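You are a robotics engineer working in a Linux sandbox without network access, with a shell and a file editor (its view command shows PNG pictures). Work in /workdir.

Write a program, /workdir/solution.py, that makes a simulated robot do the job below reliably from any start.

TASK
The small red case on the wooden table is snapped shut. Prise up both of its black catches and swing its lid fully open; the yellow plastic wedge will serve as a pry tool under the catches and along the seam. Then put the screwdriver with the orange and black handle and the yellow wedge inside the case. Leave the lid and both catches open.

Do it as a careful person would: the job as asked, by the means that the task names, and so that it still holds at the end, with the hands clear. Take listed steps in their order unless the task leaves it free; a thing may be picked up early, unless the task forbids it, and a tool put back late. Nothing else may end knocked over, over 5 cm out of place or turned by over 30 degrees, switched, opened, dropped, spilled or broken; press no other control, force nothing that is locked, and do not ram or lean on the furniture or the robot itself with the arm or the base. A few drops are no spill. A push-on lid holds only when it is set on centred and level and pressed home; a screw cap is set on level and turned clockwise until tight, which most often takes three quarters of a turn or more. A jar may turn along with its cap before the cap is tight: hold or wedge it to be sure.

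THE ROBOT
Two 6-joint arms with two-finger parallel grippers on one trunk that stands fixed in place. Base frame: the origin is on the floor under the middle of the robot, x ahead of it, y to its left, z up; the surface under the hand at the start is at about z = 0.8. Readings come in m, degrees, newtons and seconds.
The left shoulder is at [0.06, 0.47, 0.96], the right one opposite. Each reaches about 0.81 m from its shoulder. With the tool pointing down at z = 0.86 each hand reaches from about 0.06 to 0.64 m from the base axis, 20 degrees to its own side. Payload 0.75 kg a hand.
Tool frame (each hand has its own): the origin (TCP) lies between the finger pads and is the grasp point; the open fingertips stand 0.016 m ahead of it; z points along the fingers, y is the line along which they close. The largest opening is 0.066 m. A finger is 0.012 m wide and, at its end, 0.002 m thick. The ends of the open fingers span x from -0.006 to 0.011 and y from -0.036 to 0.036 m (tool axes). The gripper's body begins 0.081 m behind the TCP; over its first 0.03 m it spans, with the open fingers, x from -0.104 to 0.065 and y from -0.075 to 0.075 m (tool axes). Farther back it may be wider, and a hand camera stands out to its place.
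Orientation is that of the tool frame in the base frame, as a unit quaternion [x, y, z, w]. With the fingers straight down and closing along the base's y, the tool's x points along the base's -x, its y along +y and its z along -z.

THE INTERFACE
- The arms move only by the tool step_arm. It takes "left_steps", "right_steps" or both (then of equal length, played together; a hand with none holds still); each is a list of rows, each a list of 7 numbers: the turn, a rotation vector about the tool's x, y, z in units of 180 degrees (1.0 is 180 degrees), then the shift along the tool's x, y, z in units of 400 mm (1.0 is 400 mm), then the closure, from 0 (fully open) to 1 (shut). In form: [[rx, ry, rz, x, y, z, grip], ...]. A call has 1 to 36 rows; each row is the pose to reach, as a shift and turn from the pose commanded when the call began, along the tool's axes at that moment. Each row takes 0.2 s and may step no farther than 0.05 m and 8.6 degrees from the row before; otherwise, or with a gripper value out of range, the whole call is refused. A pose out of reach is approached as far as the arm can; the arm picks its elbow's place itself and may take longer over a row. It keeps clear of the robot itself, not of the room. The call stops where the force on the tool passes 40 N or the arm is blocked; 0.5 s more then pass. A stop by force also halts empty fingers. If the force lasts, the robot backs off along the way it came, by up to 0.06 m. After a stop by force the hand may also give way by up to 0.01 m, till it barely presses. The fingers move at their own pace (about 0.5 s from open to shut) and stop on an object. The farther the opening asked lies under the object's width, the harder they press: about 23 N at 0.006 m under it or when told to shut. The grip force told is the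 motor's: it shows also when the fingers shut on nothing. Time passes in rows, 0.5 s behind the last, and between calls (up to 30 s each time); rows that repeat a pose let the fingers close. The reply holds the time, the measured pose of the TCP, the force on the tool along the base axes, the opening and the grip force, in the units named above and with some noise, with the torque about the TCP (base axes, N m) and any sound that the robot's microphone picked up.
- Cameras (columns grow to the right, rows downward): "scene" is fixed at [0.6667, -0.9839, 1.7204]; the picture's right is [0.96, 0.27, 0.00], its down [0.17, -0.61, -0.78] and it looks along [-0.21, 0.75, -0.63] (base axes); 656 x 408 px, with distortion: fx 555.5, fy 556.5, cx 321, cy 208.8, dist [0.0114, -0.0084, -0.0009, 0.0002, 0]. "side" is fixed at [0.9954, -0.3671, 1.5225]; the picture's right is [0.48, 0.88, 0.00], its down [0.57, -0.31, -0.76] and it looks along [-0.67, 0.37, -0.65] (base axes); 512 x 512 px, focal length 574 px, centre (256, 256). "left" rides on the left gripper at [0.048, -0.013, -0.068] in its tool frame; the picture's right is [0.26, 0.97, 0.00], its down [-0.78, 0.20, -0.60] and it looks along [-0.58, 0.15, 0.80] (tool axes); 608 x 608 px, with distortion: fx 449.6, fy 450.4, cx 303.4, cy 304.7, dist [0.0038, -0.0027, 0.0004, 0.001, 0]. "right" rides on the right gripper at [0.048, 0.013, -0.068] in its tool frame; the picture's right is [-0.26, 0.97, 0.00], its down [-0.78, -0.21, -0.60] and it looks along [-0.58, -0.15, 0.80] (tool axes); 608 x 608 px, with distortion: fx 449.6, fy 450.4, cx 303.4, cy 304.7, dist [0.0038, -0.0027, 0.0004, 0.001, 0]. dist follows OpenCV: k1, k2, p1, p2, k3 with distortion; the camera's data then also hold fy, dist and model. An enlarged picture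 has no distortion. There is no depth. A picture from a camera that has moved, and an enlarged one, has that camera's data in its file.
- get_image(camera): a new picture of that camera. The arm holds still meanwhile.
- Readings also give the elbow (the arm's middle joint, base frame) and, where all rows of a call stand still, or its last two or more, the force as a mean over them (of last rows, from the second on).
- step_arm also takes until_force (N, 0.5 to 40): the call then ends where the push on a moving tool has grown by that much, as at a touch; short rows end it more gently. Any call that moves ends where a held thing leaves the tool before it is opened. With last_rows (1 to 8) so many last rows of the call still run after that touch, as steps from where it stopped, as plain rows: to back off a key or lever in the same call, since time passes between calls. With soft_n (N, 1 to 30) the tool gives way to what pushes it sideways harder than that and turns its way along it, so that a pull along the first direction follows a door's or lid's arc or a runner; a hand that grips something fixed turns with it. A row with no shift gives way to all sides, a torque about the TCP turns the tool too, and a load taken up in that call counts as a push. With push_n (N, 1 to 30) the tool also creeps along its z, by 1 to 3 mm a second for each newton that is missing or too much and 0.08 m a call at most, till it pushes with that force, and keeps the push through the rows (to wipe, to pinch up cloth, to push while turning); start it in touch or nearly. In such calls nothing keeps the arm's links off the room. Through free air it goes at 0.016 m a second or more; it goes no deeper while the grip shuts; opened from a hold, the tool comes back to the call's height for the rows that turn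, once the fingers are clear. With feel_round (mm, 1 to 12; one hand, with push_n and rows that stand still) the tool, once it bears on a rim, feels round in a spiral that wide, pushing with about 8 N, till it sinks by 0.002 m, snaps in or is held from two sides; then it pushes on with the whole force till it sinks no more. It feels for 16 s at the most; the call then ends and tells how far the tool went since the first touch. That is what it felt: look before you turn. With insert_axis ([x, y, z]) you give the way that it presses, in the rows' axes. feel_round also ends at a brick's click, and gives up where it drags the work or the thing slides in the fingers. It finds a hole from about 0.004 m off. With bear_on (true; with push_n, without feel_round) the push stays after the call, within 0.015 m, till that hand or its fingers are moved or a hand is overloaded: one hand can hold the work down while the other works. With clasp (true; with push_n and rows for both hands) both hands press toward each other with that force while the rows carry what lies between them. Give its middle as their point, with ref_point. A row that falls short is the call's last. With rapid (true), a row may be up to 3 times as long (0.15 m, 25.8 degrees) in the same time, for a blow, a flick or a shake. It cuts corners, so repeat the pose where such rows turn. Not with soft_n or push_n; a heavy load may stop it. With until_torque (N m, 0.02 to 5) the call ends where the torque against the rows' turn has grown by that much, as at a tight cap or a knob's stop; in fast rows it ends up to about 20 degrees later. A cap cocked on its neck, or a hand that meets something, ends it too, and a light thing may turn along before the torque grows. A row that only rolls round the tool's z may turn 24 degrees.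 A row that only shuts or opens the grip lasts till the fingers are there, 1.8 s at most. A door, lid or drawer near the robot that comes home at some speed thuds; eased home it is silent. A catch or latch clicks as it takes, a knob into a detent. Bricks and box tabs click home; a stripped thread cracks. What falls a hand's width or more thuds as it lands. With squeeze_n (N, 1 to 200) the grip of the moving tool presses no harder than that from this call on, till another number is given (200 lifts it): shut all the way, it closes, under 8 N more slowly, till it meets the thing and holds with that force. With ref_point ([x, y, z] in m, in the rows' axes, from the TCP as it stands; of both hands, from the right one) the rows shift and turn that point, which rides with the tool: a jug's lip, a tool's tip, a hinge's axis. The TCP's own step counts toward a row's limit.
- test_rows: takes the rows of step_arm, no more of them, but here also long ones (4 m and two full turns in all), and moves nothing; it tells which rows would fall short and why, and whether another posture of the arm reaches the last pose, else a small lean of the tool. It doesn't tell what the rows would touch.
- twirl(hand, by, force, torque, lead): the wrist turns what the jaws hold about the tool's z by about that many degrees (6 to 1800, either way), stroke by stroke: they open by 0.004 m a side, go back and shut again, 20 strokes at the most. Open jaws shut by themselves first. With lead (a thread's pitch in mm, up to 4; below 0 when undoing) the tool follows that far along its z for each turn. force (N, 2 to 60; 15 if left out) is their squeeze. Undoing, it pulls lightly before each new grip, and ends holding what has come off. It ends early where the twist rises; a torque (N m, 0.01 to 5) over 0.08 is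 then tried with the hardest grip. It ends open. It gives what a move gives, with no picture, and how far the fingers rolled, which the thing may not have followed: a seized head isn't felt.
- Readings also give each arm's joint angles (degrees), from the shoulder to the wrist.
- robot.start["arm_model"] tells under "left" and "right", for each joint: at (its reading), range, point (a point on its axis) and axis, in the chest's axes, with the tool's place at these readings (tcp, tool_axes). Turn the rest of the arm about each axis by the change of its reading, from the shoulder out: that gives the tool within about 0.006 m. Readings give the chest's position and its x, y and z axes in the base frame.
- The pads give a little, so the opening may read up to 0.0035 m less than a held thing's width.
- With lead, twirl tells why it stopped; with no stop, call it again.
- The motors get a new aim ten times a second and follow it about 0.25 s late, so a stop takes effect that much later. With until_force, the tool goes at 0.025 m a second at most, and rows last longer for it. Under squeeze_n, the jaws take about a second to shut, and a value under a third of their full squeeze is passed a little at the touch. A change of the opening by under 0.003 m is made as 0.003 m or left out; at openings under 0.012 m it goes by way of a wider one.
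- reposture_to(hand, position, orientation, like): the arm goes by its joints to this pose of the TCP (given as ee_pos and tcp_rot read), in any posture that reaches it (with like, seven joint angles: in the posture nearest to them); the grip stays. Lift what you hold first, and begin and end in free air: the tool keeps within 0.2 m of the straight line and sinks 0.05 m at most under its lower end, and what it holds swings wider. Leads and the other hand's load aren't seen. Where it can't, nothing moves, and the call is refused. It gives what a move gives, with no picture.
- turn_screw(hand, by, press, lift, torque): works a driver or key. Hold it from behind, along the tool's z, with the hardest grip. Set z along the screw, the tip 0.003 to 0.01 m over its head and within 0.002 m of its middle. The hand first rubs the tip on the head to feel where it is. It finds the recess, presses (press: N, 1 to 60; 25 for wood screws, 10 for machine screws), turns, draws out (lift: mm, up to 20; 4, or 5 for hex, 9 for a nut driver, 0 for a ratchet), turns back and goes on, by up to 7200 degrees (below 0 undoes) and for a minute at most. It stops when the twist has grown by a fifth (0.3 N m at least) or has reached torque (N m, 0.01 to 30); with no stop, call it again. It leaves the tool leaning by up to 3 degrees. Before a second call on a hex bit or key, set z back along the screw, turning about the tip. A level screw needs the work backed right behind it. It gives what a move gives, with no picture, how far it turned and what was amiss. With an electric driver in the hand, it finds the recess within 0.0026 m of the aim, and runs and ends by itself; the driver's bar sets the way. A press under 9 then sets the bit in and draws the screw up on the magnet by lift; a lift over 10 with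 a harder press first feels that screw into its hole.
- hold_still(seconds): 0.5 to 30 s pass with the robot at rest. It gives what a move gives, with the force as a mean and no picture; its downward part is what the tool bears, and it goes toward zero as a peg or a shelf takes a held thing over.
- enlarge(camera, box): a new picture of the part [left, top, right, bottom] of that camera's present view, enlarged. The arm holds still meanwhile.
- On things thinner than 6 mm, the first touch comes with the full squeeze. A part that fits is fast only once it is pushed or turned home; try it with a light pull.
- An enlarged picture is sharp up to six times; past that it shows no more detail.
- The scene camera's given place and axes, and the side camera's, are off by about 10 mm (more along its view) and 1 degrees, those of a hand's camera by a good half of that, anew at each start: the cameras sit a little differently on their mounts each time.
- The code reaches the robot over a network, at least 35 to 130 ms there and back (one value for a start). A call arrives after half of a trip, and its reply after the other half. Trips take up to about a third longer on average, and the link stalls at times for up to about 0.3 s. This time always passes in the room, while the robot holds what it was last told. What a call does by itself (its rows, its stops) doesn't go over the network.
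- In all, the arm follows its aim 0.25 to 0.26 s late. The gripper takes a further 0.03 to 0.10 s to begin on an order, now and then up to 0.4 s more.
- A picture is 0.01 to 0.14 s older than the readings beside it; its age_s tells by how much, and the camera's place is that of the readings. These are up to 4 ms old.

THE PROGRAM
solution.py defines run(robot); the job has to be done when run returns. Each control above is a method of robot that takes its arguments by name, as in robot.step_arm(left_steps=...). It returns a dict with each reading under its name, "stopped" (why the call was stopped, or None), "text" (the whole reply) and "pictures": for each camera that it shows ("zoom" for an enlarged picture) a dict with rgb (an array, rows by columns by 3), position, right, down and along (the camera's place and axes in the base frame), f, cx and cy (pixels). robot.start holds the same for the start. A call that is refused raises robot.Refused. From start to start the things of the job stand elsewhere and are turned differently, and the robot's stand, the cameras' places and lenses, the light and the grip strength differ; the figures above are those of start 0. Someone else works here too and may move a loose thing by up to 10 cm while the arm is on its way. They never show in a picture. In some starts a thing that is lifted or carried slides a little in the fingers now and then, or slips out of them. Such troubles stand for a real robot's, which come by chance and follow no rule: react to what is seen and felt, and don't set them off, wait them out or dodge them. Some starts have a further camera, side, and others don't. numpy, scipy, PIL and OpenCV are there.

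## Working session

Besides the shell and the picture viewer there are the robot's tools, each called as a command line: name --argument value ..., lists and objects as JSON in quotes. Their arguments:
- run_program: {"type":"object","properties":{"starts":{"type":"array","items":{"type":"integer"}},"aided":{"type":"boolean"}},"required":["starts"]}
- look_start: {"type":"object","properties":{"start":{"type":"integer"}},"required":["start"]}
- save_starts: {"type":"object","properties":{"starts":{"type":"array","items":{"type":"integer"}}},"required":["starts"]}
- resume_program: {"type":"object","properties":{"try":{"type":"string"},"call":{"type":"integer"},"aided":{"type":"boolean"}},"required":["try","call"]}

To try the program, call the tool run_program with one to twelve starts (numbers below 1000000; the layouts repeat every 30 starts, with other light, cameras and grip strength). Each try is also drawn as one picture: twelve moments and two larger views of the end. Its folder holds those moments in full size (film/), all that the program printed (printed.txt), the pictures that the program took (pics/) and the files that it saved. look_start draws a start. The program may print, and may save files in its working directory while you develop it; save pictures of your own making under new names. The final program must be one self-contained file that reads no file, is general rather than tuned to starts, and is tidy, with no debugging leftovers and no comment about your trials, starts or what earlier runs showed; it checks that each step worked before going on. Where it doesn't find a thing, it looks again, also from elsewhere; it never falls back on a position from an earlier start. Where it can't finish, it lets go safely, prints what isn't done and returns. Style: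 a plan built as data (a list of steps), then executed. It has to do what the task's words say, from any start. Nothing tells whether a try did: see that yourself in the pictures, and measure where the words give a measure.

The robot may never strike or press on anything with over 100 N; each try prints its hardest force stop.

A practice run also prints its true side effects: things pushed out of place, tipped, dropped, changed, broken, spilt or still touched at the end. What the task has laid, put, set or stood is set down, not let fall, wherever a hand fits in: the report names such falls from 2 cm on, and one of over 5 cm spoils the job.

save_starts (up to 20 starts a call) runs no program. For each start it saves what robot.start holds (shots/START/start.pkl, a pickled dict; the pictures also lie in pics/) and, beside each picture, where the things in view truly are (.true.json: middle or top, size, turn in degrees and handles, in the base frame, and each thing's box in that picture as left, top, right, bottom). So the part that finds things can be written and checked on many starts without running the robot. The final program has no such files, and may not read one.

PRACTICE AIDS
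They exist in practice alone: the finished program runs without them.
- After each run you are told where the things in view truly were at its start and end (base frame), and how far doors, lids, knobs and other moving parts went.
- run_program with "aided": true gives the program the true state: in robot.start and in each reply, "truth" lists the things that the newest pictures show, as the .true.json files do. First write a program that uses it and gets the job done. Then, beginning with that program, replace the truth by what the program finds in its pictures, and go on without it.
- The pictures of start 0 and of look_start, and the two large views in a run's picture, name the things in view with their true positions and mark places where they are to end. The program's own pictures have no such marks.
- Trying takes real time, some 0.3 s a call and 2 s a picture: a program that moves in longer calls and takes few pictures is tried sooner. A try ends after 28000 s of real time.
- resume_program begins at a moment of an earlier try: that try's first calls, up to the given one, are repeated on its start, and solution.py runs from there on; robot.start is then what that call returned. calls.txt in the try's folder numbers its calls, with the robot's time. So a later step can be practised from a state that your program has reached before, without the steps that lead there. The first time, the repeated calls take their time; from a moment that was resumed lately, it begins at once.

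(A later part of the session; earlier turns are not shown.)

```bash
cd /workdir && cat src/p4*.py src/p5*.py
```

```text
# ---------------------------------------------------------------- pictures

Fit = namedtuple("Fit", "x information found share")


class View:
    """A picture as colour measures, with the camera's pose and the pixels that are hidden."""

    def __init__(self, picture, camera=None):
        self.camera = camera
        self.lens = np.array([[picture["f"], 0, picture["cx"]],
                              [0, picture.get("fy", picture["f"]), picture["cy"]], [0, 0, 1]])
        axes = np.transpose([picture["right"], picture["down"], picture["along"]])
        self.given = self.pose = frame(Rotation.from_matrix(axes).as_matrix(), picture["position"])
        self.rgb = cv2.undistort(picture["rgb"], self.lens, np.array(picture.get("dist", [0.0] * 5)))
        soft = cv2.GaussianBlur(self.rgb.astype(np.float32), (0, 0), 0.8)
        self.light = soft.max(axis=2) / 255
        self.colour = np.dstack([-np.diff(soft, axis=2) / (soft.sum(axis=2, keepdims=True) + 30),
                                 0.2 * (1 - self.light)])
        self.clear = np.ones(self.light.shape, np.float32)

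    def pixels(self, points):
        seen = apply(inv(self.pose), points) @ self.lens.T
        return seen[..., :2] / np.maximum(seen[..., 2:], 1e-3)

    def rays(self, pixels):
        return np.c_[pixels, np.ones(len(pixels))] @ inv(self.lens).T @ self.pose[:3, :3].T

    @staticmethod
    def sample(image, pixels):
        return cv2.remap(image, pixels.astype(np.float32), None, cv2.INTER_LINEAR)

    def cover(self, shapes, spare):
        """The pixels of convex shapes, each given by its corners, and those near them."""
        mask = np.zeros(self.clear.shape, np.uint8)
        for corners in shapes:
            outline = cv2.convexHull(np.clip(self.pixels(corners), -9000, 9000).astype(np.int32))
            cv2.fillConvexPoly(mask, outline, 1)
            cv2.polylines(mask, [outline], True, 1, 2 * spare)
        return mask > 0

    def without(self, parts, spare=2):
        """The same view with placed solids hidden."""
        view = copy(self)
        view.clear = self.clear * ~self.cover([apply(pose, solid.corners) for solid, pose in parts], spare)
        return view

    def hide_balls(self, balls):
        depths = apply(inv(self.pose), balls[:, :3])[:, 2]
        for centre, radius, depth in zip(self.pixels(balls[:, :3]), balls[:, 3], depths):
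            if depth > radius:
                cv2.circle(self.clear, centre.astype(int).tolist(), int(self.lens[0, 0] * radius / depth) + 4, 0, -1)

    def hide_fingers(self, tool, opening, spare):
        fingers = [apply(tool, (np.array(FINGER) + opening / 2 * Y) * [1, side, 1]) for side in (1, -1)]
        dull = (self.light < 0.3) | (self.colour[..., :2].sum(axis=2) < 0.09)
        hidden = (self.cover(fingers, spare) & dull).astype(np.uint8)
        hidden = cv2.morphologyEx(hidden, cv2.MORPH_OPEN, np.ones((5, 5)))
        self.clear[cv2.dilate(hidden, np.ones((9, 9))) > 0] = 0

    def glare(self):
        return (self.rgb.min(axis=2) > 170) & (self.clear > 0)

    def likeness(self, colour):
        """From 1 where the picture has this colour to -1 where it has not."""
        a, b = self.colour[..., 0], self.colour[..., 1]
        measure = {RED: a - b - 0.06, ORANGE: np.minimum(a - 0.135, 2 * b - 0.65 * a),
                   YELLOW: b - 0.3 * a - 0.135, BLACK: np.minimum(0.11 - a - b, 0.4 * (0.5 - self.light))}[colour]
        return np.clip(measure / 0.04, -1, 1) * self.clear


class Outline:
    """Where a view should show the edges of placed solids among others, and between which colours."""

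    def __init__(self, view, parts, among=()):
        self.view, eye, rows = view, view.pose[:3, 3], []
        for index, (solid, pose) in enumerate(parts):
            sight = solid.points - apply(inv(pose), eye)
            rim = (sight * solid.one_face).sum(1) * (sight * solid.other_face).sum(1) < 0
            out = np.cross(sight, solid.along)
            out *= np.sign((out * (solid.one_face + solid.other_face)).sum(1))[:, None]
            out = unit((out @ pose[:3, :3].T @ view.pose[:3, :3])[:, :2])
            rows.append(np.c_[np.full(len(out), index), solid.points, out, norm(sight, axis=1)][rim])
        rows = np.vstack(rows)
        self.owner, self.local, self.out = rows[:, 0].astype(int), rows[:, 1:4], rows[:, 4:6]
        self.slack = np.maximum(2, 0.0014 * view.lens[0, 0] / rows[:, 6])
        self.at = self.project(parts)
        self.keep(np.abs(self.at - view.lens[:2, 2]).max(axis=1) < 450)
        parts = parts + list(among)
        inner, outer, beyond = (self.first_met(parts, self.at + d * self.out) for d in (-1.5, 2, 4))
        colours = np.array([solid.colour for solid, _ in parts] + [WOOD])
        self.change = unit(colours[inner] - colours[outer])
        self.lowest = (colours[outer] * self.change).sum(axis=1, keepdims=True) - 0.02
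        self.highest = (colours[inner] * self.change).sum(axis=1, keepdims=True) + 0.02
        same_beyond = (colours[outer] == colours[beyond]).all(axis=1)
        self.keep((inner == self.owner) & self.change.any(axis=1) & same_beyond)

    def keep(self, chosen):
        for name, values in vars(self).items():
            if isinstance(values, np.ndarray):
                setattr(self, name, values[chosen])

    def project(self, parts):
        poses = np.array([pose for _, pose in parts])[self.owner]
        return self.view.pixels(np.einsum("nij,nj->ni", poses[:, :3, :3], self.local) + poses[:, :3, 3])

    def first_met(self, parts, pixels):
        eye, rays = self.view.pose[:3, 3], self.view.rays(pixels)
        depths = [solid.hit(apply(inv(pose), eye), rays @ pose[:3, :3]) for solid, pose in parts]
        return np.argmin(depths + [np.full(len(rays), 1e3)], axis=0)

    def contrast(self, pixels, width):
        """How much the colour changes in the expected way across the edges, were they there."""
        colour = cv2.GaussianBlur(self.view.colour, (0, 0), 0.6 * width)
        sides = [pixels + way * width * self.out[:, None] for way in (-1, 1)]
        inner, outer = (np.clip((View.sample(colour, side) * self.change[:, None]).sum(axis=2),
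                                self.lowest, self.highest) for side in sides)
        seen = np.minimum(*(View.sample(self.view.clear, side) for side in sides)) > 0.99
        return (inner - outer) * seen, seen

    def snap(self, reach):
        """Finds each edge within so many pixels: where it is, how surely, and whether in sight."""
        steps, width = np.arange(-reach, reach + 1.0), 1 + reach / 6
        contrast, seen = self.contrast(self.at[:, None] + steps[:, None] * self.out[:, None], width)
        best = (contrast * (1 - 0.4 * (steps / reach) ** 2)).argmax(axis=1)
        peak = contrast[np.arange(len(best)), best]
        mass = np.maximum(contrast - 0.6 * peak[:, None], 0)
        mass *= np.abs(steps - steps[best][:, None]) <= 2 * width
        offset = (mass * steps).sum(axis=1) / (mass.sum(axis=1) + 1e-9)
        seen = seen[:, reach - 2:reach + 3].all(axis=1)
        sure = np.clip((peak - 0.015) / 0.05, 0, 1) * seen * (np.abs(steps[best]) < reach)
        return self.at + offset[:, None] * self.out, sure, seen


def align(views, build, guess, spread, among=(), reaches=(18, 14, 9, 6, 4, 4), first=None):
    """Fits the values x for which the parts build(x) lie on the edges that the views show."""
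    guess, spread = np.array(guess, float), np.array(spread, float)
    x = guess if first is None else first
    for reach in reaches:
        outlines = [Outline(view, build(x), among) for view in views]
        outlines = [outline for outline in outlines if len(outline.at)]
        if not outlines:
            return Fit(x, np.zeros((len(x), len(x))), 0, 0.0)
        found, sure, seen = (np.concatenate(v) for v in zip(*(o.snap(reach) for o in outlines)))
        out = np.concatenate([outline.out for outline in outlines])

        def misses(values):
            parts = build(values)
            return ((found - np.concatenate([o.project(parts) for o in outlines])) * out).sum(axis=1)

        miss = left = misses(x)
        slope = np.transpose([(miss - misses(x + d)) / d.sum() for d in np.diag(spread / 100)])
        for _ in range(4):
            weighted = slope.T * sure / (1 + (4 * left / reach) ** 2) / 8
            step = np.linalg.solve(weighted @ slope + np.diag(spread ** -2),
                                   weighted @ miss + (guess - x) / spread ** 2)
            left = miss - slope @ step
        x = x + step
    slack = np.concatenate([outline.slack for outline in outlines])
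    good = int(((sure > 0.3) & (np.abs(left) < slack)).sum())
    return Fit(x, weighted @ slope, good, good / max(seen.sum(), 1))


def rough_shift(view, parts, reach=90):
    """The turn of the camera, as a rotation vector, that lays the parts best onto the picture."""
    outline, centre = Outline(view, parts), view.lens[:2, 2]
    if not len(outline.at):
        return np.zeros(3)
    outline.keep(slice(None, None, len(outline.at) // 200 + 1))
    turns = np.radians(np.linspace(-1, 1, 45) * np.degrees(reach / view.lens[0, 0]))
    turns = np.array(list(product(turns, turns, np.radians([-4, 0, 4]))))
    rays = np.c_[outline.at, np.ones(len(outline.at))] @ inv(view.lens).T
    moved = np.einsum("kij,nj->nki", Rotation.from_rotvec(turns).as_matrix(), rays)
    contrast, _ = outline.contrast(moved[..., :2] / moved[..., 2:] * np.diag(view.lens)[:2] + centre, 6)
    return turns[np.clip(contrast, -0.03, 0.08).sum(axis=0).argmax()]


def search(views, solids, height, yaws, cell=0.003, rim=0.012):
    """Matches a thing's top view against the views: the best score and its x, y and yaw.

    `height` gives the thing's height over the table at any place.
    """
    xs, ys = np.arange(0.12, 0.8, cell), np.arange(-0.62, 0.5, cell)
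    ground = np.stack(np.meshgrid(xs, ys, [TABLE]), axis=-1)[:, :, 0]
    ground[..., 2] += height(ground)
    pixels = [view.pixels(ground) for view in views]
    seen = np.maximum(sum(View.sample(v.clear, p) for v, p in zip(views, pixels)), 1)
    maps = {colour: sum(View.sample(v.likeness(colour), p) for v, p in zip(views, pixels)) / seen
            for colour in {solid.colour for solid in solids}}
    half = int((max(norm(solid.corners[:, :2], axis=1).max() for solid in solids) + rim) / cell) + 2
    around = cv2.getStructuringElement(cv2.MORPH_ELLIPSE, (2 * int(rim / cell) + 1,) * 2)
    best = (-np.inf, None)
    for yaw in yaws:
        score = 0
        for colour, likeness in maps.items():
            inside = np.zeros((2 * half + 1,) * 2, np.float32)
            for solid in solids:
                if solid.colour == colour:
                    corners = apply(turn(Z, yaw), solid.corners)[:, :2] / cell + half
                    cv2.fillConvexPoly(inside, cv2.convexHull(np.rint(corners).astype(np.int32)), 1)
            outside = cv2.dilate(inside, around) - inside
            pattern = inside / inside.sum() - outside / outside.sum()
            score = score + cv2.filter2D(likeness, -1, pattern, borderType=cv2.BORDER_CONSTANT)
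        row, column = np.unravel_index(score.argmax(), score.shape)
        if score.max() / (2 * len(maps)) > best[0]:
            best = (score.max() / (2 * len(maps)), np.array([xs[column], ys[row], yaw]))
    return best


# ---------------------------------------------------------------- what is known of the scene

class World:
    """Keeps the cameras' and arms' errors and the case's place in one Kalman filter."""

    JOINT_ERRORS = [1.0, 1.0, 1.0, 2.5, 2.5, 2.5]
    HAND_MOUNT_ERRORS = [0.009, 0.009, 0.009, 0.004, 0.004, 0.009]
    FIXED_MOUNT_ERRORS = [0.017, 0.017, 0.017, 0.01, 0.01, 0.025]
    SIGHTING_ERRORS = np.array([0.002, 0.002, 0.002, 0.0005, 0.0005, 0.0007])

    def __init__(self, robot):
        self.robot = robot
        self.arms = {}
        self.arms.update({side: Arm(robot, side, self.arms) for side in ("left", "right")})
        self.fixed = [name for name in robot.start["pictures"] if name not in self.arms]
        self.mounts = {side: inv(arm.pose) @ View(robot.start["pictures"][side]).pose
                       for side, arm in self.arms.items()}
        self.slots, errors = {}, [0.0] * 3
        for name in robot.start["pictures"]:
            self.slots[name] = np.arange(12) + len(errors)
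            errors += (self.JOINT_ERRORS + self.HAND_MOUNT_ERRORS if name in self.arms
                       else [0.0] * 6 + self.FIXED_MOUNT_ERRORS)
        self.state, self.doubt = np.zeros(len(errors)), np.diag(errors) ** 2
        self.angles = {"lid": 0.0, "left": 0.0, "right": 0.0}
        self.held = {}                                      # hand: a thing and its pose in the tool
        self.lying = {}                                     # name: a thing and its pose

    @property
    def case(self):
        return on_table(*self.state[:3])

    def scenery(self, but=None):
        """The case and the things that are known to lie about."""
        angles = {part: angle for part, angle in self.angles.items() if part != but}
        parts = case_parts(self.case, angles, TRAY)
        for name, (thing, pose) in self.lying.items():
            parts += placed(thing.solids, pose) if name != but else []
        return parts

    def ground(self, points):
        """How high over the table a thing would lie at these places."""
        over_case = (np.abs(apply(inv(self.case), points)[..., :2]) < [0.094, 0.125]).all(axis=-1)
        return over_case * (FLOOR if self.angles["lid"] > 45 else LID_TOP)

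    def doubt_case(self, distance, angle):
        self.doubt[:3, :3] += np.diag([distance, distance, angle]) ** 2

    def mount(self, side):
        return self.mounts[side] @ from_vector(self.state[self.slots[side][6:]])

    def camera_pose(self, view, state):
        errors, pose = state[self.slots[view.camera]], view.given
        if view.camera in self.arms:
            chain, mount = self.arms[view.camera].chain, self.mounts[view.camera]
            pose = chain.pose(chain.joints(pose @ inv(mount)) + errors[:6]) @ mount
        return pose @ from_vector(errors[6:])

    def look(self, camera, hide_held=True):
        view = View(self.robot.get_image(camera=camera)["pictures"][camera], camera)
        view.pose = self.camera_pose(view, self.state)
        for side, arm in self.arms.items():
            if side == camera:
                unsure = np.sqrt(np.diag(self.doubt)[self.slots[camera][9:]].mean())
                tool = view.pose @ inv(self.mount(camera))
                view.hide_fingers(tool, arm.opening, int(12 + 6000 * unsure))
                if side in self.held and hide_held:
                    view = view.without(placed(self.held[side][0].solids, tool @ self.held[side][1]), 14)
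            else:
                view.hide_balls(arm.balls(arm.pose, arm.opening))
        return view

    def predict(self, view, state):
        """The case as the camera should see it, and how that changes with the state."""
        def seen(values):
            return inv(self.camera_pose(view, values)) @ on_table(*values[:3])

        here, slope = seen(state), np.zeros((6, len(state)))
        for i in np.r_[:3, self.slots[view.camera]]:
            slope[:, i] = to_vector(seen(state + 1e-4 * np.eye(len(state))[i]) @ inv(here)) / 1e-4
        return here, slope

    def sight_case(self, view, but=None):
        """Fits the case, but for one moving part, to a view and learns from it; returns whether found."""
        angles = {part: angle for part, angle in self.angles.items() if part != but}
        view.pose = self.camera_pose(view, self.state)
        expected, slope = self.predict(view, self.state)
        spread = 2 * np.sqrt(np.diag(slope @ self.doubt @ slope.T)) + 4 * self.SIGHTING_ERRORS

        def build(x):
            return case_parts(view.pose @ from_vector(x) @ expected, angles)

        fit = align([view], build, np.zeros(6), spread)
        if fit.share < 0.75:
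            first = np.r_[rough_shift(view, build(np.zeros(6))), 0, 0, 0]
            wide = align([view], build, first, np.maximum(spread, [0.08] * 3 + [0.02] * 3), first=first)
            fit = wide if wide.share > fit.share + 0.1 and wide.found > fit.found else fit
        if fit.share > 0.5 and fit.found > 40:
            self.learn(view, from_vector(fit.x) @ expected, fit.information)
            view.pose = self.camera_pose(view, self.state)
        return fit.share > 0.5

    def find_case(self, cameras):
        """Searches the cameras' pictures for the case, wherever it may stand."""
        views = [self.look(camera) for camera in cameras]
        score, place = search(views, BASE[:1], lambda _: 0.055, range(-40, 41, 10), cell=0.005, rim=0.03)
        if score > 0.3:
            self.doubt[:3], self.doubt[:, :3] = 0, 0
            self.doubt_case(0.03, 8)
            self.believe(np.r_[place, self.state[3:]], self.doubt)
        if score <= 0.3 or not any([self.sight_case(view) for view in views]):
            raise Trouble("the case is not in sight")

    def check_case(self, *views, but=None):
        """Makes sure that the case is still where it was: in these views, or else the fixed cameras'."""
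        before = self.case
        if not any([self.sight_case(view, but) for view in views or map(self.look, self.fixed) if view]):
            if not (views and any([self.sight_case(self.look(camera), but) for camera in self.fixed])):
                self.find_case(self.fixed)
            raise Trouble("the case was not seen where it had been")
        if gap(before, self.case)[0] > 0.012 or gap(before, self.case)[1] > 4:
            raise Trouble("the case has moved")

    def read_angle(self, views, part):
        """Finds how far the lid or a catch stands open."""
        scores = {}
        for angle in np.linspace(0, WIDE_OPEN[part], 33):
            found, seen = 0, 0
            for view in views:
                outline = Outline(view, case_parts(self.case, {part: angle}, []), self.scenery(part))
                if len(outline.at):
                    _, sure, visible = outline.snap(4)
                    found, seen = found + sure.sum(), seen + visible.sum()
            scores[angle] = found / (seen + 8)
        self.scores = scores
        if max(scores.values()) < 0.35:
            raise Trouble("the case's lid or catch is not to be seen")
        self.angles[part] = max(scores, key=scores.get)

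    def learn(self, view, seen, information):
        noise = inv(information + np.eye(6)) + np.diag(self.SIGHTING_ERRORS ** 2)
        if view.camera in self.arms:
            joints = self.slots[view.camera][:6]
            self.doubt[joints, joints] += 0.03 ** 2
        expected, slope = self.predict(view, self.state)
        surprise = to_vector(seen @ inv(expected))
        if surprise @ np.linalg.solve(slope @ self.doubt @ slope.T + noise, surprise) > 40:
            self.doubt_case(0.03, 10)
        state = self.state
        for _ in range(3):
            expected, slope = self.predict(view, state)
            gain = self.doubt @ slope.T @ inv(slope @ self.doubt @ slope.T + noise)
            state = self.state + gain @ (to_vector(seen @ inv(expected)) + slope @ (state - self.state))
        self.believe(state, self.doubt - gain @ slope @ self.doubt)

    def believe(self, state, doubt):
        self.state, self.doubt = state, doubt.copy()
        for side, arm in self.arms.items():
            arm.offsets = state[self.slots[side][:6]]
```

```bash
cd /workdir && cat src/p6*.py
```

```text
# ---------------------------------------------------------------- moving, finding, taking, laying down

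# How bent the elbow should stay, as a straight arm is less exact, and how much room a laid thing should have.
ELBOWS = {50: 0.005, 38: 0.003, 27: 0.002}
# Where a loaded hand waits, in the case's frame: low over the table.
WAITING = {"left": (0, 0.2, 0.11), "right": (0, -0.42, 0.1)}


class Hands:
    def __init__(self, robot):
        self.world = World(robot)
        self.arms, self.held = self.world.arms, self.world.held
        self.left, self.right = self.arms["left"], self.arms["right"]
        self.grasped = {}                                   # hand: its thing's pose in it when taken
        self.came_from = {}                                 # name: where the thing was first taken

    def balls(self, arm, pose, opening=None):
        balls = arm.balls(pose, opening or arm.opening)
        if arm.side not in self.held:
            return balls
        thing, held = self.held[arm.side]
        return np.r_[balls, moved(thing.balls, pose @ held)]

    def room(self, arm, pose):
        """How far the arm and its load would keep from the scene and the other arm."""
        other, balls = self.left if arm is self.right else self.right, self.balls(arm, pose)
        return min(room_from(balls, self.world.scenery()), room_between(balls, self.balls(other, other.pose)))

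    def travel(self, arm, goal):
        """Goes to a pose in free air, by way of higher or nearer places where something is in the way."""
        ends, best = [arm.pose, goal], (-np.inf, None)
        enough = min(0.035, *(self.room(arm, pose) - 0.004 for pose in ends))
        for up, back in sorted(product((0, 0.05, 0.1, 0.16, 0.24), (0, 0.08, 0.16)), key=sum):
            stops = [shift(*up * Z - back * turn(Z, arm.bearing(pose[:3, 3]))[:3, 0]) @ pose for pose in ends]
            path = arm.joint_path(stops * bool(up or back) + [goal])
            if min(map(arm.chain.margin, path)) > min(-3, arm.chain.margin(arm.q) - 3):
                room = min(self.room(arm, arm.chain.pose(q + arm.offsets)) for q in path)
                best = max(best, (room, path), key=lambda way: way[0])
                if room > enough:
                    break
        if best[0] < min(enough, 0.005):
            raise Trouble(f"the {arm.side} arm finds no free way")
        arm.follow(best[1], free=True)

    def park(self, *arms):
        for arm in arms:
            low, high = apply(self.world.case, WAITING[arm.side]), arm.chain.shoulder + [0.3, 0, 0.13]
            q = arm.joints(leaning(low if arm.side in self.held else high))
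            pose = arm.chain.pose(np.r_[q[:5], np.clip(arm.q[5], -150, 150)] + arm.offsets)
            if gap(arm.pose, pose)[0] > 0.03:
                self.travel(arm, pose)

    def look_at(self, arm, target, yaw, lean, towards, distance, at=(0, -0.15)):
        """A picture with the target at a place in it, from as near that pose as reach and room allow."""
        for pull, twist in product(np.linspace(0, 1.6, 17), (0, 14, -14)):
            pose = leaning((0, 0, 0), yaw + twist, lean + 15 * pull, towards)
            spot = apply(pose @ self.world.mount(arm.side), distance * unit(np.r_[at, 1]))
            inward = 0.06 * pull * unit((arm.chain.shoulder - target) * [1, 1, 0])
            pose = shift(*(target - spot + inward)) @ pose
            for raised in (shift(z=up) @ pose for up in (0, 0.04, 0.08)):
                if arm.margin(raised) > 3 and self.room(arm, raised) > 0.03:
                    self.travel(arm, raised)
                    return self.world.look(arm.side)
        return None

    def spot(self, thing, views):
        """The best match for a thing in the views, as x, y and yaw, if there is a fair one."""
        world, height = self.world, np.vstack([solid.corners for solid in thing.body])[:, 2].max() / 2
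        dark = [part for part in case_parts(world.case, world.angles) if part[0].colour == GREY]
        views = [view.without(dark) for view in views]
        score, place = search(views, thing.body, lambda at: world.ground(at) + height, range(0, 360, 12))
        return place if score > 0.28 else None

    def fit(self, thing, view, place):
        """Fits a lying thing to a view; returns how well that fits, and its pose."""
        height = self.world.ground(apply(on_table(*place), thing.grip))
        if thing is SCREWDRIVER:
            view.clear[view.glare()] = 0
        fit = align([view], lambda x: placed(thing.solids, shift(z=height) @ on_table(*x)), place,
                    [0.02, 0.02, 15], self.world.scenery(thing.name), (26, 18, 14, 9, 6, 4))
        return fit.share * min(1, fit.found / 25), shift(z=height) @ on_table(*fit.x)

    def guesses(self, thing):
        """Where a thing may be: where it last lay, or what the fixed cameras and then the hand's show."""
        arm, world = self.arms[thing.side], self.world
        if thing.name in world.lying:
            yield place_of(world.lying.pop(thing.name)[1])
        yield self.spot(thing, [world.look(camera) for camera in world.fixed])
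        for x, y in ((0.35, 0.22), (0.55, 0.22), (0.3, 0.0), (0.5, 0.0), (0.35, 0.42), (0.55, 0.42)):
            target = np.array([x, y * np.sign(arm.chain.shoulder[1]), TABLE])
            view = self.look_at(arm, target, arm.bearing(target) + 160, 25, arm.bearing(target), 0.36)
            yield view and self.spot(thing, [view])

    def find(self, thing):
        """Finds where a thing lies; a find counts once it has been seen from close by, along its length."""
        arm, world = self.arms[thing.side], self.world
        middle = np.vstack([solid.corners for solid in thing.body]).mean(axis=0)
        for place in self.guesses(thing):
            for least in (90, -90):
                if place is None:
                    break
                target, yaw = apply(on_table(*place), middle), least + (place[2] - least) % 180
                view = self.look_at(arm, target + world.ground(target) * Z, yaw, 5, arm.bearing(target), 0.26)
                if view is None:
                    continue
                tried, place = [place], self.spot(thing, [view])
                if place is not None:
                    tried += [place, np.r_[apply(on_table(*place), 2 * middle)[:2], place[2] + 180]]
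                share, pose = max((self.fit(thing, view, guess) for guess in tried), key=lambda fit: fit[0])
                if share > 0.6:
                    world.lying[thing.name] = thing, pose
                    return pose
        raise Trouble(f"the {thing.name} is not to be found")

    def fits_in(self, thing, pose, elbow):
        """Whether the hand can come down to a pose at a lying thing, with its fingers a little open."""
        arm = self.arms[thing.side]
        poses = shift(z=0.008) @ pose, shift(z=0.08) @ pose
        if any(q[2] < elbow or arm.chain.margin(q) < 3 for q in map(arm.joints, poses)):
            return False
        scenery = self.world.scenery(thing.name)
        return min(room_from(arm.balls(p, thing.width + 0.014), scenery) for p in poses) > 0.003

    def holds(self, thing, lying, elbow):
        """The tool's poses at a thing, the most upright first, each with the thing's pose in the tool.

        Where the wrist does not turn far enough, the closing fingers are left to turn the thing.
        """
        leans = product((0, 10, -10, 20, -20, 30, -30), np.array([0, 0.5, -0.5, 1, -1]) * thing.roll,
                        *(((0,), (0, 11, -11)) if thing is WEDGE else ((0, 180), (0,))))
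        for pitch, roll, flip, twist in sorted(leans, key=lambda v: np.abs(v) @ [1, 20 / thing.roll, 0, 0.5]):
            hold = shift(*thing.grip) @ turn(X, roll) @ turn(Y, pitch) @ leaning((0, 0, 0), flip)
            hold = hold @ shift(z=thing.depth - FINGERTIP)
            hold = hold @ shift(z=min(0, fingertips(hold, thing.width + 0.012)[:, 2].min() - 0.0005))
            taking = turn(Z, twist, thing.grip) @ hold
            if self.fits_in(thing, lying @ taking, elbow):
                yield taking, inv(hold)

    def layings(self, thing, held, spots, elbow):
        """Poses of the tool in the case's frame that lay a held thing on one of the spots."""
        leans = product(*(((0,), (0, 15, -15, 30, -30)) if thing is SCREWDRIVER
                          else ((0, 8, -8, 16, -16), (0, 10, -10, 20, -20))))
        shoulder = apply(inv(self.world.case), self.arms[thing.side].chain.shoulder)
        options = [(norm(lean) / 8000 - min(room, 0.012) + norm(spot[:3, 3] - shoulder) / 80, spot, lean)
                   for lean, (room, spot) in product(leans, spots) if room > ELBOWS[elbow]]
        for _, spot, (pitch, roll) in sorted(options, key=lambda option: option[0]):
            lying = spot @ turn(X, roll, thing.grip) @ turn(Y, pitch, thing.grip)
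            points = [apply(lying, solid.corners) for solid in thing.solids]
            lowest = np.vstack(points + [fingertips(lying @ inv(held), thing.width)])[:, 2].min()
            pose = shift(z=spot[2, 3] - lowest) @ lying @ inv(held)
            if self.fits_in(thing, self.world.case @ pose, elbow):
                yield pose

    def choose_hold(self, thing, lying, spots):
        for elbow in ELBOWS:
            for hold, held in self.holds(thing, lying, elbow):
                if spots is None or next(self.layings(thing, held, spots, elbow), None) is not None:
                    return hold, held
        if spots is None:
            raise Trouble(f"the {thing.name} cannot be taken where it lies")
        return None, None

    def take(self, thing, spots=None):
        """Finds a thing and takes it up; given spots, only if it can then be laid on one of them."""
        arm, world = self.arms[thing.side], self.world
        arm.closure = 1 - (thing.width + 0.016) / WIDEST
        lying = self.find(thing)
        hold, held = self.choose_hold(thing, lying, spots)
        if hold is None:
            return False
        self.travel(arm, shift(z=0.09) @ lying @ hold)
        for height in (0.045, 0.016):
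            arm.settle(shift(z=height) @ lying @ hold)
            share, seen = self.fit(thing, world.look(arm.side), place_of(lying))
            if share < thing.plain or gap(seen, lying)[0] > 0.012:
                raise Trouble(f"the {thing.name} is not where it was")
            lying = seen if height > 0.03 else lying
        arm.line(lying @ hold, step=0.005)
        arm.open_to(0)
        del world.lying[thing.name]
        self.came_from.setdefault(thing.name, lying)
        self.grasped[arm.side] = held
        self.held[arm.side] = thing, held
        arm.line(shift(z=0.03) @ lying @ hold, step=0.008)
        self.check_hold(thing)
        arm.line(shift(z=0.09) @ lying @ hold)
        return True

    def check_hold(self, thing):
        """Sees how a thing sits in the fingers; returns how far its ends are from where they were."""
        arm, world = self.arms[thing.side], self.world
        view = world.look(arm.side, hide_held=False)
        if not thing.width - 0.008 < arm.opening < thing.width + 0.005:
            raise Trouble(f"the {thing.name} is not in the fingers")
        tool, before = view.pose @ inv(world.mount(arm.side)), self.held[arm.side][1]
        if thing is WEDGE:
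            view.colour[view.glare() & view.cover([apply(tool @ before, WEDGE_BUTT)], 20)] = YELLOW
        else:
            view.clear[view.glare()] = 0

        def slid(x):
            return self.grasped[arm.side] @ shift(*x[:3]) @ turn(Y, x[3], thing.grip) @ turn(Z, x[4], thing.grip)

        fit = align([view], lambda x: placed(thing.body, tool @ slid(x)), np.zeros(5),
                    [0.008, 0.001, 0.0015, 12, 1], world.scenery(), (40, 30, 24, 16, 9, 6, 4))
        if fit.share < thing.plain:
            raise Trouble(f"the {thing.name} sits badly in the fingers")
        self.held[arm.side] = thing, slid(fit.x)
        ends = thing.balls[[0, -1], :3]
        return norm(apply(slid(fit.x), ends) - apply(before, ends), axis=1).max()

    def free_spots(self, thing, views, corners, height):
        """Pairs of room and pose, in the case's frame, for a thing on bare ground between two corners."""
        cell, bare, covered = 0.003, False, False
        xs, ys = (np.arange(low, high, cell) for low, high in zip(*corners))
        grid = np.stack(np.meshgrid(xs, ys, [height]), axis=-1)[:, :, 0]
        for view in views:
            pixels = view.pixels(apply(self.world.case, grid))
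            colour, clear = View.sample(view.colour, pixels)[..., :2], View.sample(view.clear, pixels) > 0.99
            usual = np.median(np.r_[colour[clear & (norm(colour, axis=2) > 0.05)], [WOOD[:2]]], axis=0)
            same = norm(colour - usual, axis=2) < 0.45 * norm(usual)
            bare, covered = bare | (clear & same), covered | (clear & ~same)
        room = cv2.distanceTransform(np.pad(bare & ~covered, 1).astype(np.uint8), cv2.DIST_L2, 5) * cell
        fingers = [(thing.grip[0], way * (thing.width / 2 + 0.005), 0, 0.006) for way in (1, -1)]
        quarters = [part.reshape(-1, 3) for half in np.array_split(grid, 2) for part in np.array_split(half, 2, 1)]
        spots = []
        for places, yaw in product(quarters, range(0, 360, 10)):
            lying = turn(Z, yaw) @ shift(x=-thing.grip[0])
            balls = moved(np.r_[thing.balls, fingers], lying)
            cells = (places[:, None, :2] + balls[:, :2] - corners[0]) / cell + 1
            spare = (View.sample(room, cells) - balls[:, 3]).min(axis=1)
            if spare.max() > 0:
                spots.append((spare.max(), shift(*places[spare.argmax()]) @ lying))
        return spots

    def choose_laying(self, thing, spots):
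        held = self.held[thing.side][1]
        return next((pose for elbow in ELBOWS for pose in self.layings(thing, held, spots, elbow)), None)

    def lay(self, thing, spots):
        """Lays the held thing on the best of the spots that the hand gets to."""
        arm, world = self.arms[thing.side], self.world
        for _ in range(3):
            pose = self.choose_laying(thing, spots)
            if pose is None:
                raise Trouble(f"there is no place for the {thing.name}")
            self.travel(arm, shift(z=0.07) @ world.case @ pose)
            world.check_case()
            if self.check_hold(thing) < 0.006:
                break
        arm.settle(shift(z=0.015) @ world.case @ pose)
        arm.line(shift(z=-0.002) @ world.case @ pose, step=0.005)
        world.lying[thing.name] = thing, arm.pose @ self.held.pop(arm.side)[1]
        arm.open_to(thing.width + 0.012)
        arm.line(shift(z=0.025) @ arm.pose, step=0.008)
        arm.line(shift(z=0.06) @ arm.pose, free=True)

    def put_back(self, thing):
        spot = inv(self.world.case) @ self.came_from[thing.name]
        self.lay(thing, [(0.01, spot @ turn(Z, yaw, thing.grip)) for yaw in (0, 15, -15)])
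```

```bash
cd /workdir && cat src/p7*.py; cat dev/harness.py dev/wrapper.py dev/ed.py
```

```text
# ---------------------------------------------------------------- the job

# Views for calibration: the tool's yaw, lean and its heading (both from the arm's bearing), distance.
CALIBRATION_VIEWS = [(-140, 45, 15, 0.28), (-70, 15, -35, 0.25), (0, -10, 0, 0.30),
                     (65, 25, 45, 0.30), (115, 35, -25, 0.24), (150, 55, 0, 0.30)]
INSIDE = np.array([[-0.088, -0.119], [0.09, 0.12]])         # corners in the case's frame
BESIDE = np.array([[-0.18, 0.15], [0.14, 0.3]])
SWEPT = [block((-160, -94), (-100, 100), (0, 75), GREY), block((-190, -94), (-40, 20), (0, 75), GREY)]


class Job(Hands):
    def survey(self):
        self.world.find_case(self.world.slots)

    def calibrate(self, side):
        """Learns an arm's errors from views of the case; they count if the case stood still meanwhile."""
        arm, world, found = self.arms[side], self.world, 0
        self.park(self.left if side == "right" else self.right)
        before = world.state, world.doubt.copy()
        for yaw, lean, towards, distance in CALIBRATION_VIEWS:
            target = apply(world.case, [0, 0, 0.05])
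            bearing = arm.bearing(target)
            view = self.look_at(arm, target, bearing + yaw, lean, bearing + towards, distance)
            found += view is not None and world.sight_case(view)
        self.park(arm)
        after = world.state, world.doubt
        world.believe(*before)
        world.check_case()
        if found < 4:
            raise Trouble("too few views showed the case")
        world.believe(*after)

    def move_screwdriver(self):
        """Lays the screwdriver on the bare table beside the case, where it is easy to take again."""
        if "left" not in self.held:
            views = [self.look_at(self.left, apply(self.world.case, [x, 0.2, 0]), 180, 25, 0, 0.34, (0, -0.3))
                     for x in (-0.08, 0.04)]
            self.spots = self.free_spots(SCREWDRIVER, [view for view in views if view], BESIDE, 0)
            if not self.take(SCREWDRIVER, self.spots):
                raise Trouble("there is no room for the screwdriver beside the case")
        self.lay(SCREWDRIVER, self.spots)
        self.came_from[SCREWDRIVER.name] = self.world.lying[SCREWDRIVER.name][1]

    def clear_way(self):
        """Moves the screwdriver if it lies where the catches or the wedge will go."""
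        def in_the_way():
            balls = moved(SCREWDRIVER.balls, shift(z=0.02) @ self.find(SCREWDRIVER))
            return room_from(balls, placed(SWEPT, self.world.case)) < 0.002

        if "left" in self.held or in_the_way():
            self.move_screwdriver()
            if in_the_way():
                raise Trouble("the screwdriver is in the way of the catches")
        self.park(self.left)

    def have_wedge(self):
        if "right" not in self.held:
            self.take(WEDGE)

    def tip_in_case(self):
        return (inv(self.world.case) @ self.right.pose @ self.held["right"][1])[:3, 3]

    # ------------------------------------------------------------ catches

    def prying(self, side, way, angle, back=0.0, up=0.0):
        """The right tool's pose with a corner of the wedge's tip under the hook of a catch at an angle."""
        tilt, roll, yaw = way
        tilt, roll = max(tilt, 15 + 0.375 * angle), roll * (1 - angle / 160)
        place = apply(opened(side, angle), [-0.088 - 0.006 * min(1, angle / 20), 0, 0.068 - angle * 5e-5])
        corner = shift(*place + [back, -0.011 * cos(roll), up]) @ turn(Z, yaw) @ turn(X, roll)
        wedge = corner @ turn(Z, 180) @ turn(Y, tilt) @ shift(y=-0.011)
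        return self.world.case @ wedge @ inv(self.held["right"][1])

    def choose_pry(self, side):
        """The wedge's tilt, roll and yaw, as square to the catch as can be, and the left hand's pose."""
        arm = self.right
        ways = sorted(product((25, 30, 35), range(0, 50, 5), (0, 10, 20)),
                      key=lambda way: 2 * way[0] + way[1] + way[2])
        for elbow, way in product((55, 45, 35, 26), ways):
            poses = [self.prying(side, way, angle) for angle in (0, 20, 50, 80)]
            poses += [self.prying(side, way, 0, 0.012), self.prying(side, way, 0, 0.03, 0.025)]
            if arm.joints(poses[-2])[2] > elbow and arm.margin(*poses[:-1]) > 2:
                hold = self.choose_press(side, np.vstack([self.balls(arm, pose) for pose in poses]))
                if hold is not None:
                    return way, hold
        raise Trouble(f"the {side} catch is out of reach")

    def choose_press(self, side, avoid):
        """A pose of the left hand with both fingertips on the lid, as near the catch's line as can be."""
        arm, scenery = self.left, self.world.scenery()
        options = product(np.linspace(-0.045, 0.075, 7), np.linspace(-0.1, 0.1, 11), (15, 28, 40),
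                          range(-140, -20, 20), (0, 180))
        options = sorted(options, key=lambda o: abs(o[1] - CATCH_Y[side]) - 0.2 * o[0] + o[2] / 4000)
        for x, y, lean, towards, flip in options:
            tips = np.array([x, y]) + np.outer([1, -1], [sin(towards), -cos(towards)]) * 0.034
            if (np.abs(tips) > [0.082, 0.114]).any():
                continue
            pose = leaning((x, y, LID_TOP + 0.003 * sin(lean)), towards + flip, lean, towards)
            pose = self.world.case @ pose @ shift(z=-FINGERTIP)
            q = arm.joints(pose)
            if q[2] > 42 and arm.chain.margin(q) > 2:
                balls = arm.balls(pose, WIDEST)
                if room_between(balls, avoid) > 0.015 and room_from(balls[6:], scenery) > 0.006:
                    return pose
        return None

    def brace(self, hold, pull):
        """Presses the case down, and sideways against the wedge's pull, where the arm is softest."""
        sideways = turn(Z, self.left.bearing(hold[:3, 3]))[:3, 1]
        self.left.press(hold, pull * sideways - 21 * Z, FINGERTIP * Z)

    def snap_catch(self, side, way, hold):
        """Pushes the tip under the hook, harder and harder until the catch gives."""
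        arm, tip = self.right, self.held["right"][1][:3, 3]
        along = -apply(turn(Z, self.world.state[2]) @ turn(Y, 5 - way[0]), X)
        arm.line(self.prying(side, way, 0, 0.01, 0.002), self.prying(side, way, 0, 0, 0.002),
                 step=0.004, push=(2 * along, tip))
        start, first = arm.pose, self.tip_in_case()
        for force in range(6, 33, 3):
            if force > 12:
                self.brace(hold, force / 2 - 2)
            arm.press(start, force * along, tip, sliding=True)
            slid = gap(self.left.pose, hold)[0]
            if slid > 0.012:
                raise Trouble("the case slides")
            if first[0] - self.tip_in_case()[0] > 0.008 + 1.5 * slid:
                return
        raise Trouble(f"the {side} catch does not give")

    def look_at_catch(self, side):
        world = self.world
        self.park(self.right)
        view = self.look_at(self.left, apply(world.case, [-0.125, CATCH_Y[side], 0.04]), -90, 15, -70, 0.26)
        world.check_case(view, but=side)
        world.read_angle([view], side)
        return world.angles[side]

    def open_catch(self, side):
        arm, world = self.right, self.world
        self.have_wedge()
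        angle = self.look_at_catch(side)
        if angle > 68:
            return
        self.check_hold(WEDGE)
        self.park(self.left)
        way, hold = self.choose_pry(side)
        ready = self.prying(side, way, 0, 0.03, 0.025)
        self.travel(arm, ready)
        self.left.closure = 0
        self.travel(self.left, shift(0, 0.02, 0.05) @ hold)
        world.check_case(world.look("right"))
        self.left.settle(shift(z=0.015) @ hold)
        self.left.line(shift(z=-0.002) @ hold, step=0.005)
        hold, way_out = self.left.pose, [ready]
        try:
            self.brace(hold, 4)
            world.check_case(world.look("right"))
            self.check_hold(WEDGE)
            arm.settle(self.prying(side, way, 0, 0.018, 0.007))
            way_out = [self.prying(side, way, 0, 0.018, 0.007), ready]
            if angle < 10:
                self.snap_catch(side, way, hold)
            arc = [self.prying(side, way, a) for a in np.arange(max(angle - 10, 20), 89, 4)]
            arm.line(*arc, step=0.01, rest=5)
            way_out = [self.prying(side, way, 75, 0.008, 0.012), self.prying(side, way, 70, 0.01, 0.06)]
        finally:
            arm.line(*way_out, free=True)
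            self.left.press(hold, -0.1 * Z, FINGERTIP * Z)
            self.left.line(shift(z=0.03) @ hold, shift(0, 0.03, 0.06) @ hold, free=True)
        if self.look_at_catch(side) <= 68:
            raise Trouble(f"the {side} catch is not open")

    # ------------------------------------------------------------ lid

    def lifting(self, way, angle, back=0.0, up=0.0):
        """The right tool's pose with a corner of the wedge's tip under the lip of the lid at an angle.

        As the lid comes upright, the wedge's underside takes over and pushes the lid's rim.
        """
        pitch, yaw = min(15 + 1.5 * angle, way[0]), way[1] * min(1, angle / 80)
        slant = angle + np.degrees(np.arctan2(sin(pitch), cos(pitch) * cos(yaw)))
        aside = 0.0108 * np.tan(np.radians(np.clip(slant - 90, 0, 65)))
        place = apply(opened("lid", angle), [-0.092 - aside - back, -0.025, 0.052 + up])
        wedge = shift(*place) @ turn(Z, yaw) @ turn(Y, -pitch) @ shift(y=0.011)
        return self.world.case @ wedge @ inv(self.held["right"][1])

    def choose_lift(self):
        """The wedge's last pitch and yaw: as square to the lid as the arm's reach allows."""
        for elbow, way in product(ELBOWS, sorted(product((55, 62, 70), (10, 20, 30, 40)), key=sum)):
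            poses = [self.lifting(way, angle) for angle in (0, 30, 60, 85, 106)]
            if min(self.right.joints(pose)[2] for pose in poses) > elbow and self.right.margin(*poses) > 2:
                return way
        raise Trouble("the lid is out of reach")

    def look_at_lid(self):
        views = [self.world.look(camera) for camera in self.world.fixed]
        self.world.read_angle(views, "lid")
        return self.world.angles["lid"]

    def open_lid(self):
        arm, world = self.right, self.world
        self.have_wedge()
        self.park(self.left, arm)
        angle = self.look_at_lid()
        if angle > 98:
            return
        angle *= angle > 5
        world.check_case(self.look_at(self.left, apply(world.case, [-0.07, 0, 0.05]), -90, 15, -70, 0.28))
        self.park(self.left)
        way = self.choose_lift()
        self.travel(arm, shift(z=0.05) @ self.lifting(way, angle, 0.03, -0.008))
        self.check_hold(WEDGE)
        world.check_case()
        arm.line(self.lifting(way, angle, 0.03, -0.008), free=True)
        arm.settle(self.lifting(way, angle, 0.016, -0.008))
        arm.line(self.lifting(way, angle, 0, -0.008), step=0.004)
        arm.line(*[self.lifting(way, a) for a in np.linspace(angle, 106, 36)], step=0.012)
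        world.angles["lid"] = WIDE_OPEN["lid"]
        arm.line(shift(-0.08, -0.03, 0.01) @ arm.pose, free=True)
        self.park(arm)
        if self.look_at_lid() <= 98:
            raise Trouble("the lid is not open")

    # ------------------------------------------------------------ putting away

    def look_inside(self):
        self.park(self.right)
        target = apply(self.world.case, [0, 0, FLOOR])
        views = [self.look_at(self.left, target, yaw, lean, towards, 0.28)
                 for yaw, lean, towards in ((180, 35, 0), (150, 40, -30))]
        self.world.check_case(*views)
        return [view for view in views if view]

    def is_inside(self, thing):
        balls = moved(thing.balls, inv(self.world.case) @ self.find(thing))
        return (balls[:, :2] > INSIDE[0]).all() and (balls[:, :2] < INSIDE[1]).all()

    def put_inside(self, thing):
        arm = self.arms[thing.side]
        if "left" not in self.held:
            self.spots = self.free_spots(thing, self.look_inside(), INSIDE, FLOOR)
        spots = self.spots
        self.park(self.left if arm is self.right else self.right)
        if arm.side in self.held:
            self.check_hold(thing)
        elif not self.take(thing, spots) and thing is SCREWDRIVER:
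            self.move_screwdriver()
            self.spots = spots
            self.take(thing, spots)
        if arm.side not in self.held:
            raise Trouble(f"the {thing.name} cannot be brought into the case")
        self.lay(thing, spots)
        if not self.is_inside(thing):
            raise Trouble(f"the {thing.name} is not inside")
        self.park(arm)

    # ------------------------------------------------------------ trouble

    def back_off(self):
        """Lets go of what is not properly held, and lifts both hands clear."""
        for side, arm in self.arms.items():
            if side in self.held and arm.opening < self.held[side][0].width - 0.008:
                del self.held[side]
            if side not in self.held:
                arm.open_to(min(WIDEST, max(0.04, arm.opening + 0.008)))
            if self.room(arm, arm.pose) < 0.03:
                arm.line(shift(z=0.06) @ arm.pose @ shift(z=-0.02), free=True)
        self.park(*self.arms.values())

    def let_go(self):
        """Lays down whatever is held, and leaves both hands clear."""
        with suppress(Trouble):
            self.back_off()
        for side, (thing, _) in list(self.held.items()):
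            with suppress(Trouble):
                self.put_back(thing)
                self.park(self.arms[side])

    def attempt(self, name, step, *arguments):
        """Does a step, if need be again, and at last with a fresh grasp; returns whether it worked."""
        for recovery in (None, self.back_off, self.back_off, self.let_go, self.back_off):
            try:
                if recovery:
                    recovery()
                step(self, *arguments)
                return True
            except Trouble as trouble:
                print(f"Could not {name}: {trouble}")
        return False


PLAN = [("find the case", Job.survey),
        ("calibrate the left arm", Job.calibrate, "left"),
        ("calibrate the right arm", Job.calibrate, "right"),
        ("clear the way of the catches", Job.clear_way),
        ("take the wedge", Job.have_wedge),
        ("prise up the right catch", Job.open_catch, "right"),
        ("prise up the left catch", Job.open_catch, "left"),
        ("swing the lid open", Job.open_lid),
        ("put the screwdriver inside", Job.put_inside, SCREWDRIVER),
        ("put the wedge inside", Job.put_inside, WEDGE)]


def run(robot):
    job = Job(robot)
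    for done, step in enumerate(PLAN):
        if not job.attempt(*step):
            job.let_go()
            print("Not done:", ", ".join(name for name, *_ in PLAN[done:]))
            return
    print("The case is open, with the screwdriver and the wedge inside.")
"""dev only: builds src/*.py, logs calls and fits, saves the job's state before each step for resuming."""
import sys,glob,pickle,os,time,importlib,traceback,json,copy
import numpy as np, cv2
sys.path.insert(0,'/workdir/dev')
np.set_printoptions(precision=3,suppress=True,linewidth=190)
def build():
    open('built.py','w').write(''.join(open(f).read() for f in sorted(glob.glob('/workdir/src/p*.py'))))
    sys.path.insert(0,os.getcwd()); sys.modules.pop('built',None); importlib.invalidate_caches(); return importlib.import_module('built')
class Proxy:
    def __init__(s,robot,n=0): s.robot=robot; s.start=robot.start; s.Refused=robot.Refused; s.n=n; s.truth={}; s.last=robot.start; s.note(robot.start); s.pics=[]
    def note(s,r):
        t=r.get('truth') or []
        for x in (t if isinstance(t,list) else t['things']): s.truth[x['name']]=x
    def __getattr__(s,k):
        if k.startswith('__'): raise AttributeError(k)
        def call(**a):
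            r=getattr(s.robot,k)(**a); s.n+=1; s.note(r)
            if k!='get_image': open('texts.txt','a').write(f'--- {s.n} {k} '+str({x:(np.round(v[-1],4).tolist(),len(v)) if x.endswith('steps') else v for x,v in a.items()})+'\n'+'\n'.join(l for l in r['text'].split('\n') if not l.startswith(('truth','chest')))[:1800]+'\n')
            if 'time' in r and 'left_ee_pos' in r: s.last=r
            return r
        return call
def state(P):
    t=P.truth
    if not t: return ''
    g=lambda n:t.get(n,{}).get('now')
    c=t.get('bit case',{})
    return f"L{g('bit case left catch')} R{g('bit case right catch')} lid{g('bit case lid')} case{c.get('centre',[0]*3)[:2]} {c.get('yaw')}".replace('-0.0 ','0 ')
def drawfit(B,view,parts,among=()):
    im=view.rgb[:,:,::-1].copy(); m=(view.clear==0).astype(np.uint8); cv2.drawContours(im,cv2.findContours(m,cv2.RETR_LIST,cv2.CHAIN_APPROX_NONE)[0],-1,(255,80,0),1)
    o=B.Outline(view,parts,among)
    if len(o.at):
        f,sure,seen=o.snap(4); d=np.abs(((f-o.at)*o.out).sum(1))
        for u,w,r,s in zip(o.at,sure,d,seen):
            cv2.circle(im,tuple(int(v*16) for v in np.clip(u,-999,2000)),22,(0,255,0) if w>.3 and r<2 else (255,0,255) if s else (255,200,0),-1,cv2.LINE_AA,4)
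    return im
def patch(B,P):
    os.makedirs('fits',exist_ok=True); os.makedirs('views',exist_ok=True); cnt=[0]
    oa=B.align
    def align(views,build,guess,spread,*a,**k):
        f=oa(views,build,guess,spread,*a,**k); cnt[0]+=1; who=sys._getframe(1).f_code.co_name
        if not getattr(B,'QUIET',0):
            print(f'    fit#{cnt[0]} {who} {views[0].camera}@{P.n} found {f.found} share {f.share:.2f} x',f.x)
            cv2.imwrite(f'fits/{cnt[0]:03d}.jpg',drawfit(B,views[0],build(f.x),*a[:1]))
        return f
    B.align=align
    osr=B.search
    def search(views,solids,*a,**k):
        r=osr(views,solids,*a,**k); print('    search',[v.camera for v in views],len(solids),round(r[0],2),r[1]); return r
    B.search=search
    ol=B.World.learn
    def learn(self,view,seen,info):
        e,sl=self.predict(view,self.state); su=B.to_vector(seen@B.inv(e)); n=B.inv(info+np.eye(6))+np.diag(self.SIGHTING_ERRORS**2); a=np.array([-.05,0,.065])
        chi=su@np.linalg.solve(sl@self.doubt@sl.T+n,su); ol(self,view,seen,info)
        print('    learn innov',((B.apply(seen,a)-B.apply(e,a))*1000).round(1),np.degrees(su[:3]).round(1),'chi',round(chi),'case',self.state[:3].round(4))
    B.World.learn=learn
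    ora=B.World.read_angle
    def read_angle(self,views,part):
        r=ora(self,views,part); print('    angle',part,self.angles[part],state(P),'|',' '.join(f'{v*100:.0f}' for v in self.scores.values())); cnt[0]+=1
        cv2.imwrite(f'fits/{cnt[0]:03d}.jpg',drawfit(B,views[0],B.case_parts(self.case,self.angles))); return r
    B.World.read_angle=read_angle
    olook=B.World.look
    def look(self,camera,*a,**k):
        v=olook(self,camera,*a,**k); w=copy.copy(v); w.colour=w.light=None; w.clear=v.clear.astype(np.uint8); w.rgb=cv2.imencode('.png',v.rgb)[1]
        pickle.dump(dict(view=vars(w),truth=P.truth,state=self.state,angles=dict(self.angles),held={k:T for k,(t,T) in self.held.items()},tools={h:a.pose for h,a in self.arms.items()},opening={h:a.opening for h,a in self.arms.items()},mount={h:self.mount(h) for h in self.arms}),open(f'views/{P.n:03d}_{camera}.pkl','wb'))
        return v
    B.World.look=look
    of=B.Arm.follow
    def follow(self,path,*a,**k):
        r=of(self,path,*a,**k); T=self.chain.pose(path[-1]+self.offsets); M=self.pose
        extra={x:v for x,v in P.last.items() if (x in('stopped','heard') or 'reach' in x or 'slip' in x) and v}
        print(f'  [{P.n}] t{P.last["time"]:.0f} {self.side[0]} n{len(path)} to',T[:3,3],'err',((M[:3,3]-T[:3,3])*1000).round(1),'dq',(self.q-path[-1]).round(1),'F',self.force.round(),f'op{self.opening*1000:.1f}',state(P),extra or '')
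        if getattr(B,'LAGS',0): print('       q',self.q.round(),'effort',self.effort.round(1),'aim-likely',(self.chain.joints(self.aim)-self.likely_aim()).round(1),'fr',self.friction[:,:3].round(1).ravel())
        return r
    B.Arm.follow=follow
    op=B.Arm.press
    def press(self,pose,force,*a,**k):
        r=op(self,pose,force,*a,**k); M=self.pose
        extra={x:v for x,v in P.last.items() if (x in('stopped','heard') or 'reach' in x or 'slip' in x) and v}
        print(f'  [{P.n}] t{P.last["time"]:.0f} {self.side[0]} press',np.round(force,1),'off',((M[:3,3]-pose[:3,3])*1000).round(1),'FL',np.round(P.last['left_wrist_force']),'FR',np.round(P.last['right_wrist_force']),f'op{self.opening*1000:.1f}',state(P),extra or '')
        return r
    B.Arm.press=press
def save(job,P,name):
    j=copy.deepcopy(job,{id(P):None}); pickle.dump((j,P.n),open(f'state_{name}.pkl','wb'))
def run(robot,resume=None,plan=None,flags={},tries=3,last=99):
    out=open('out.txt','w',buffering=1); keep=sys.stdout; sys.stdout=out; t0=time.time()
    try:
        B=build(); vars(B).update(flags); P=Proxy(robot); patch(B,P); first=0
        if resume:
            job,P.n=pickle.load(open(f'/workdir/runs/{resume[0]}/state_{resume[1]}.pkl','rb')); first=resume[2] if len(resume)>2 else resume[1] if isinstance(resume[1],int) else 0
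            w=job.world; w.robot=P
            for a in job.arms.values(): a.robot=P; a.both=job.arms
            if not hasattr(w,'lying'): w.lying={}; w.held['right']=(B.WEDGE,w.held['right'][1]); job.grasped={'right':B.inv(B.leaning((-.048,0,.0165)))}
            for d in (w.held,w.lying):
                for k,(t,T) in d.items(): d[k]=(B.WEDGE if t.name=='wedge' else B.SCREWDRIVER,T)
        else: job=B.Job(P)
        def say(*a):
            e=sys.exc_info()[1]; where=[f'{f.name}:{f.lineno}' for f in traceback.extract_tb(e.__traceback__) if 'built' in f.filename] if e else ''
            print(f'!! call {P.n}:',*a,where); print(f'!! {P.n}:',*[str(x)[:90] for x in a],file=keep)
        B.print=say
        B.PROXY=P; B.SAVE=lambda name:(save(job,P,name),print(f'== saved {name} at call {P.n}'))
        steps=list(enumerate(B.PLAN))[first:last]
        if plan is not None: steps=[(first+i,s) for i,s in enumerate(plan)]
        for i,step in steps:
            save(job,P,i); print(f'== step {i} {step[0] if not callable(step) else step.__name__} at call {P.n}, t {P.last["time"]:.0f} real {time.time()-t0:.0f}s')
            if callable(step): step(job,B,P); continue
            if not job.attempt(*step): print('GAVE UP at',step[0],file=keep); print('GAVE UP'); job.let_go(); break
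        save(job,P,i+1); print(f'== end {i+1} at call {P.n}, real {time.time()-t0:.0f}s')
    except Exception: traceback.print_exc(file=out); print(traceback.format_exc()[-300:],file=keep)
    finally: sys.stdout=keep
import sys; sys.path.insert(0,'/workdir/dev')
import harness
def run(robot): harness.run(robot)
def sub(f,a,b):
    import glob
    f=glob.glob(f'/workdir/src/{f}*.py')[0]
    s=open(f).read(); assert s.count(a)==1,(f,a,s.count(a)); open(f,'w').write(s.replace(a,b))
```

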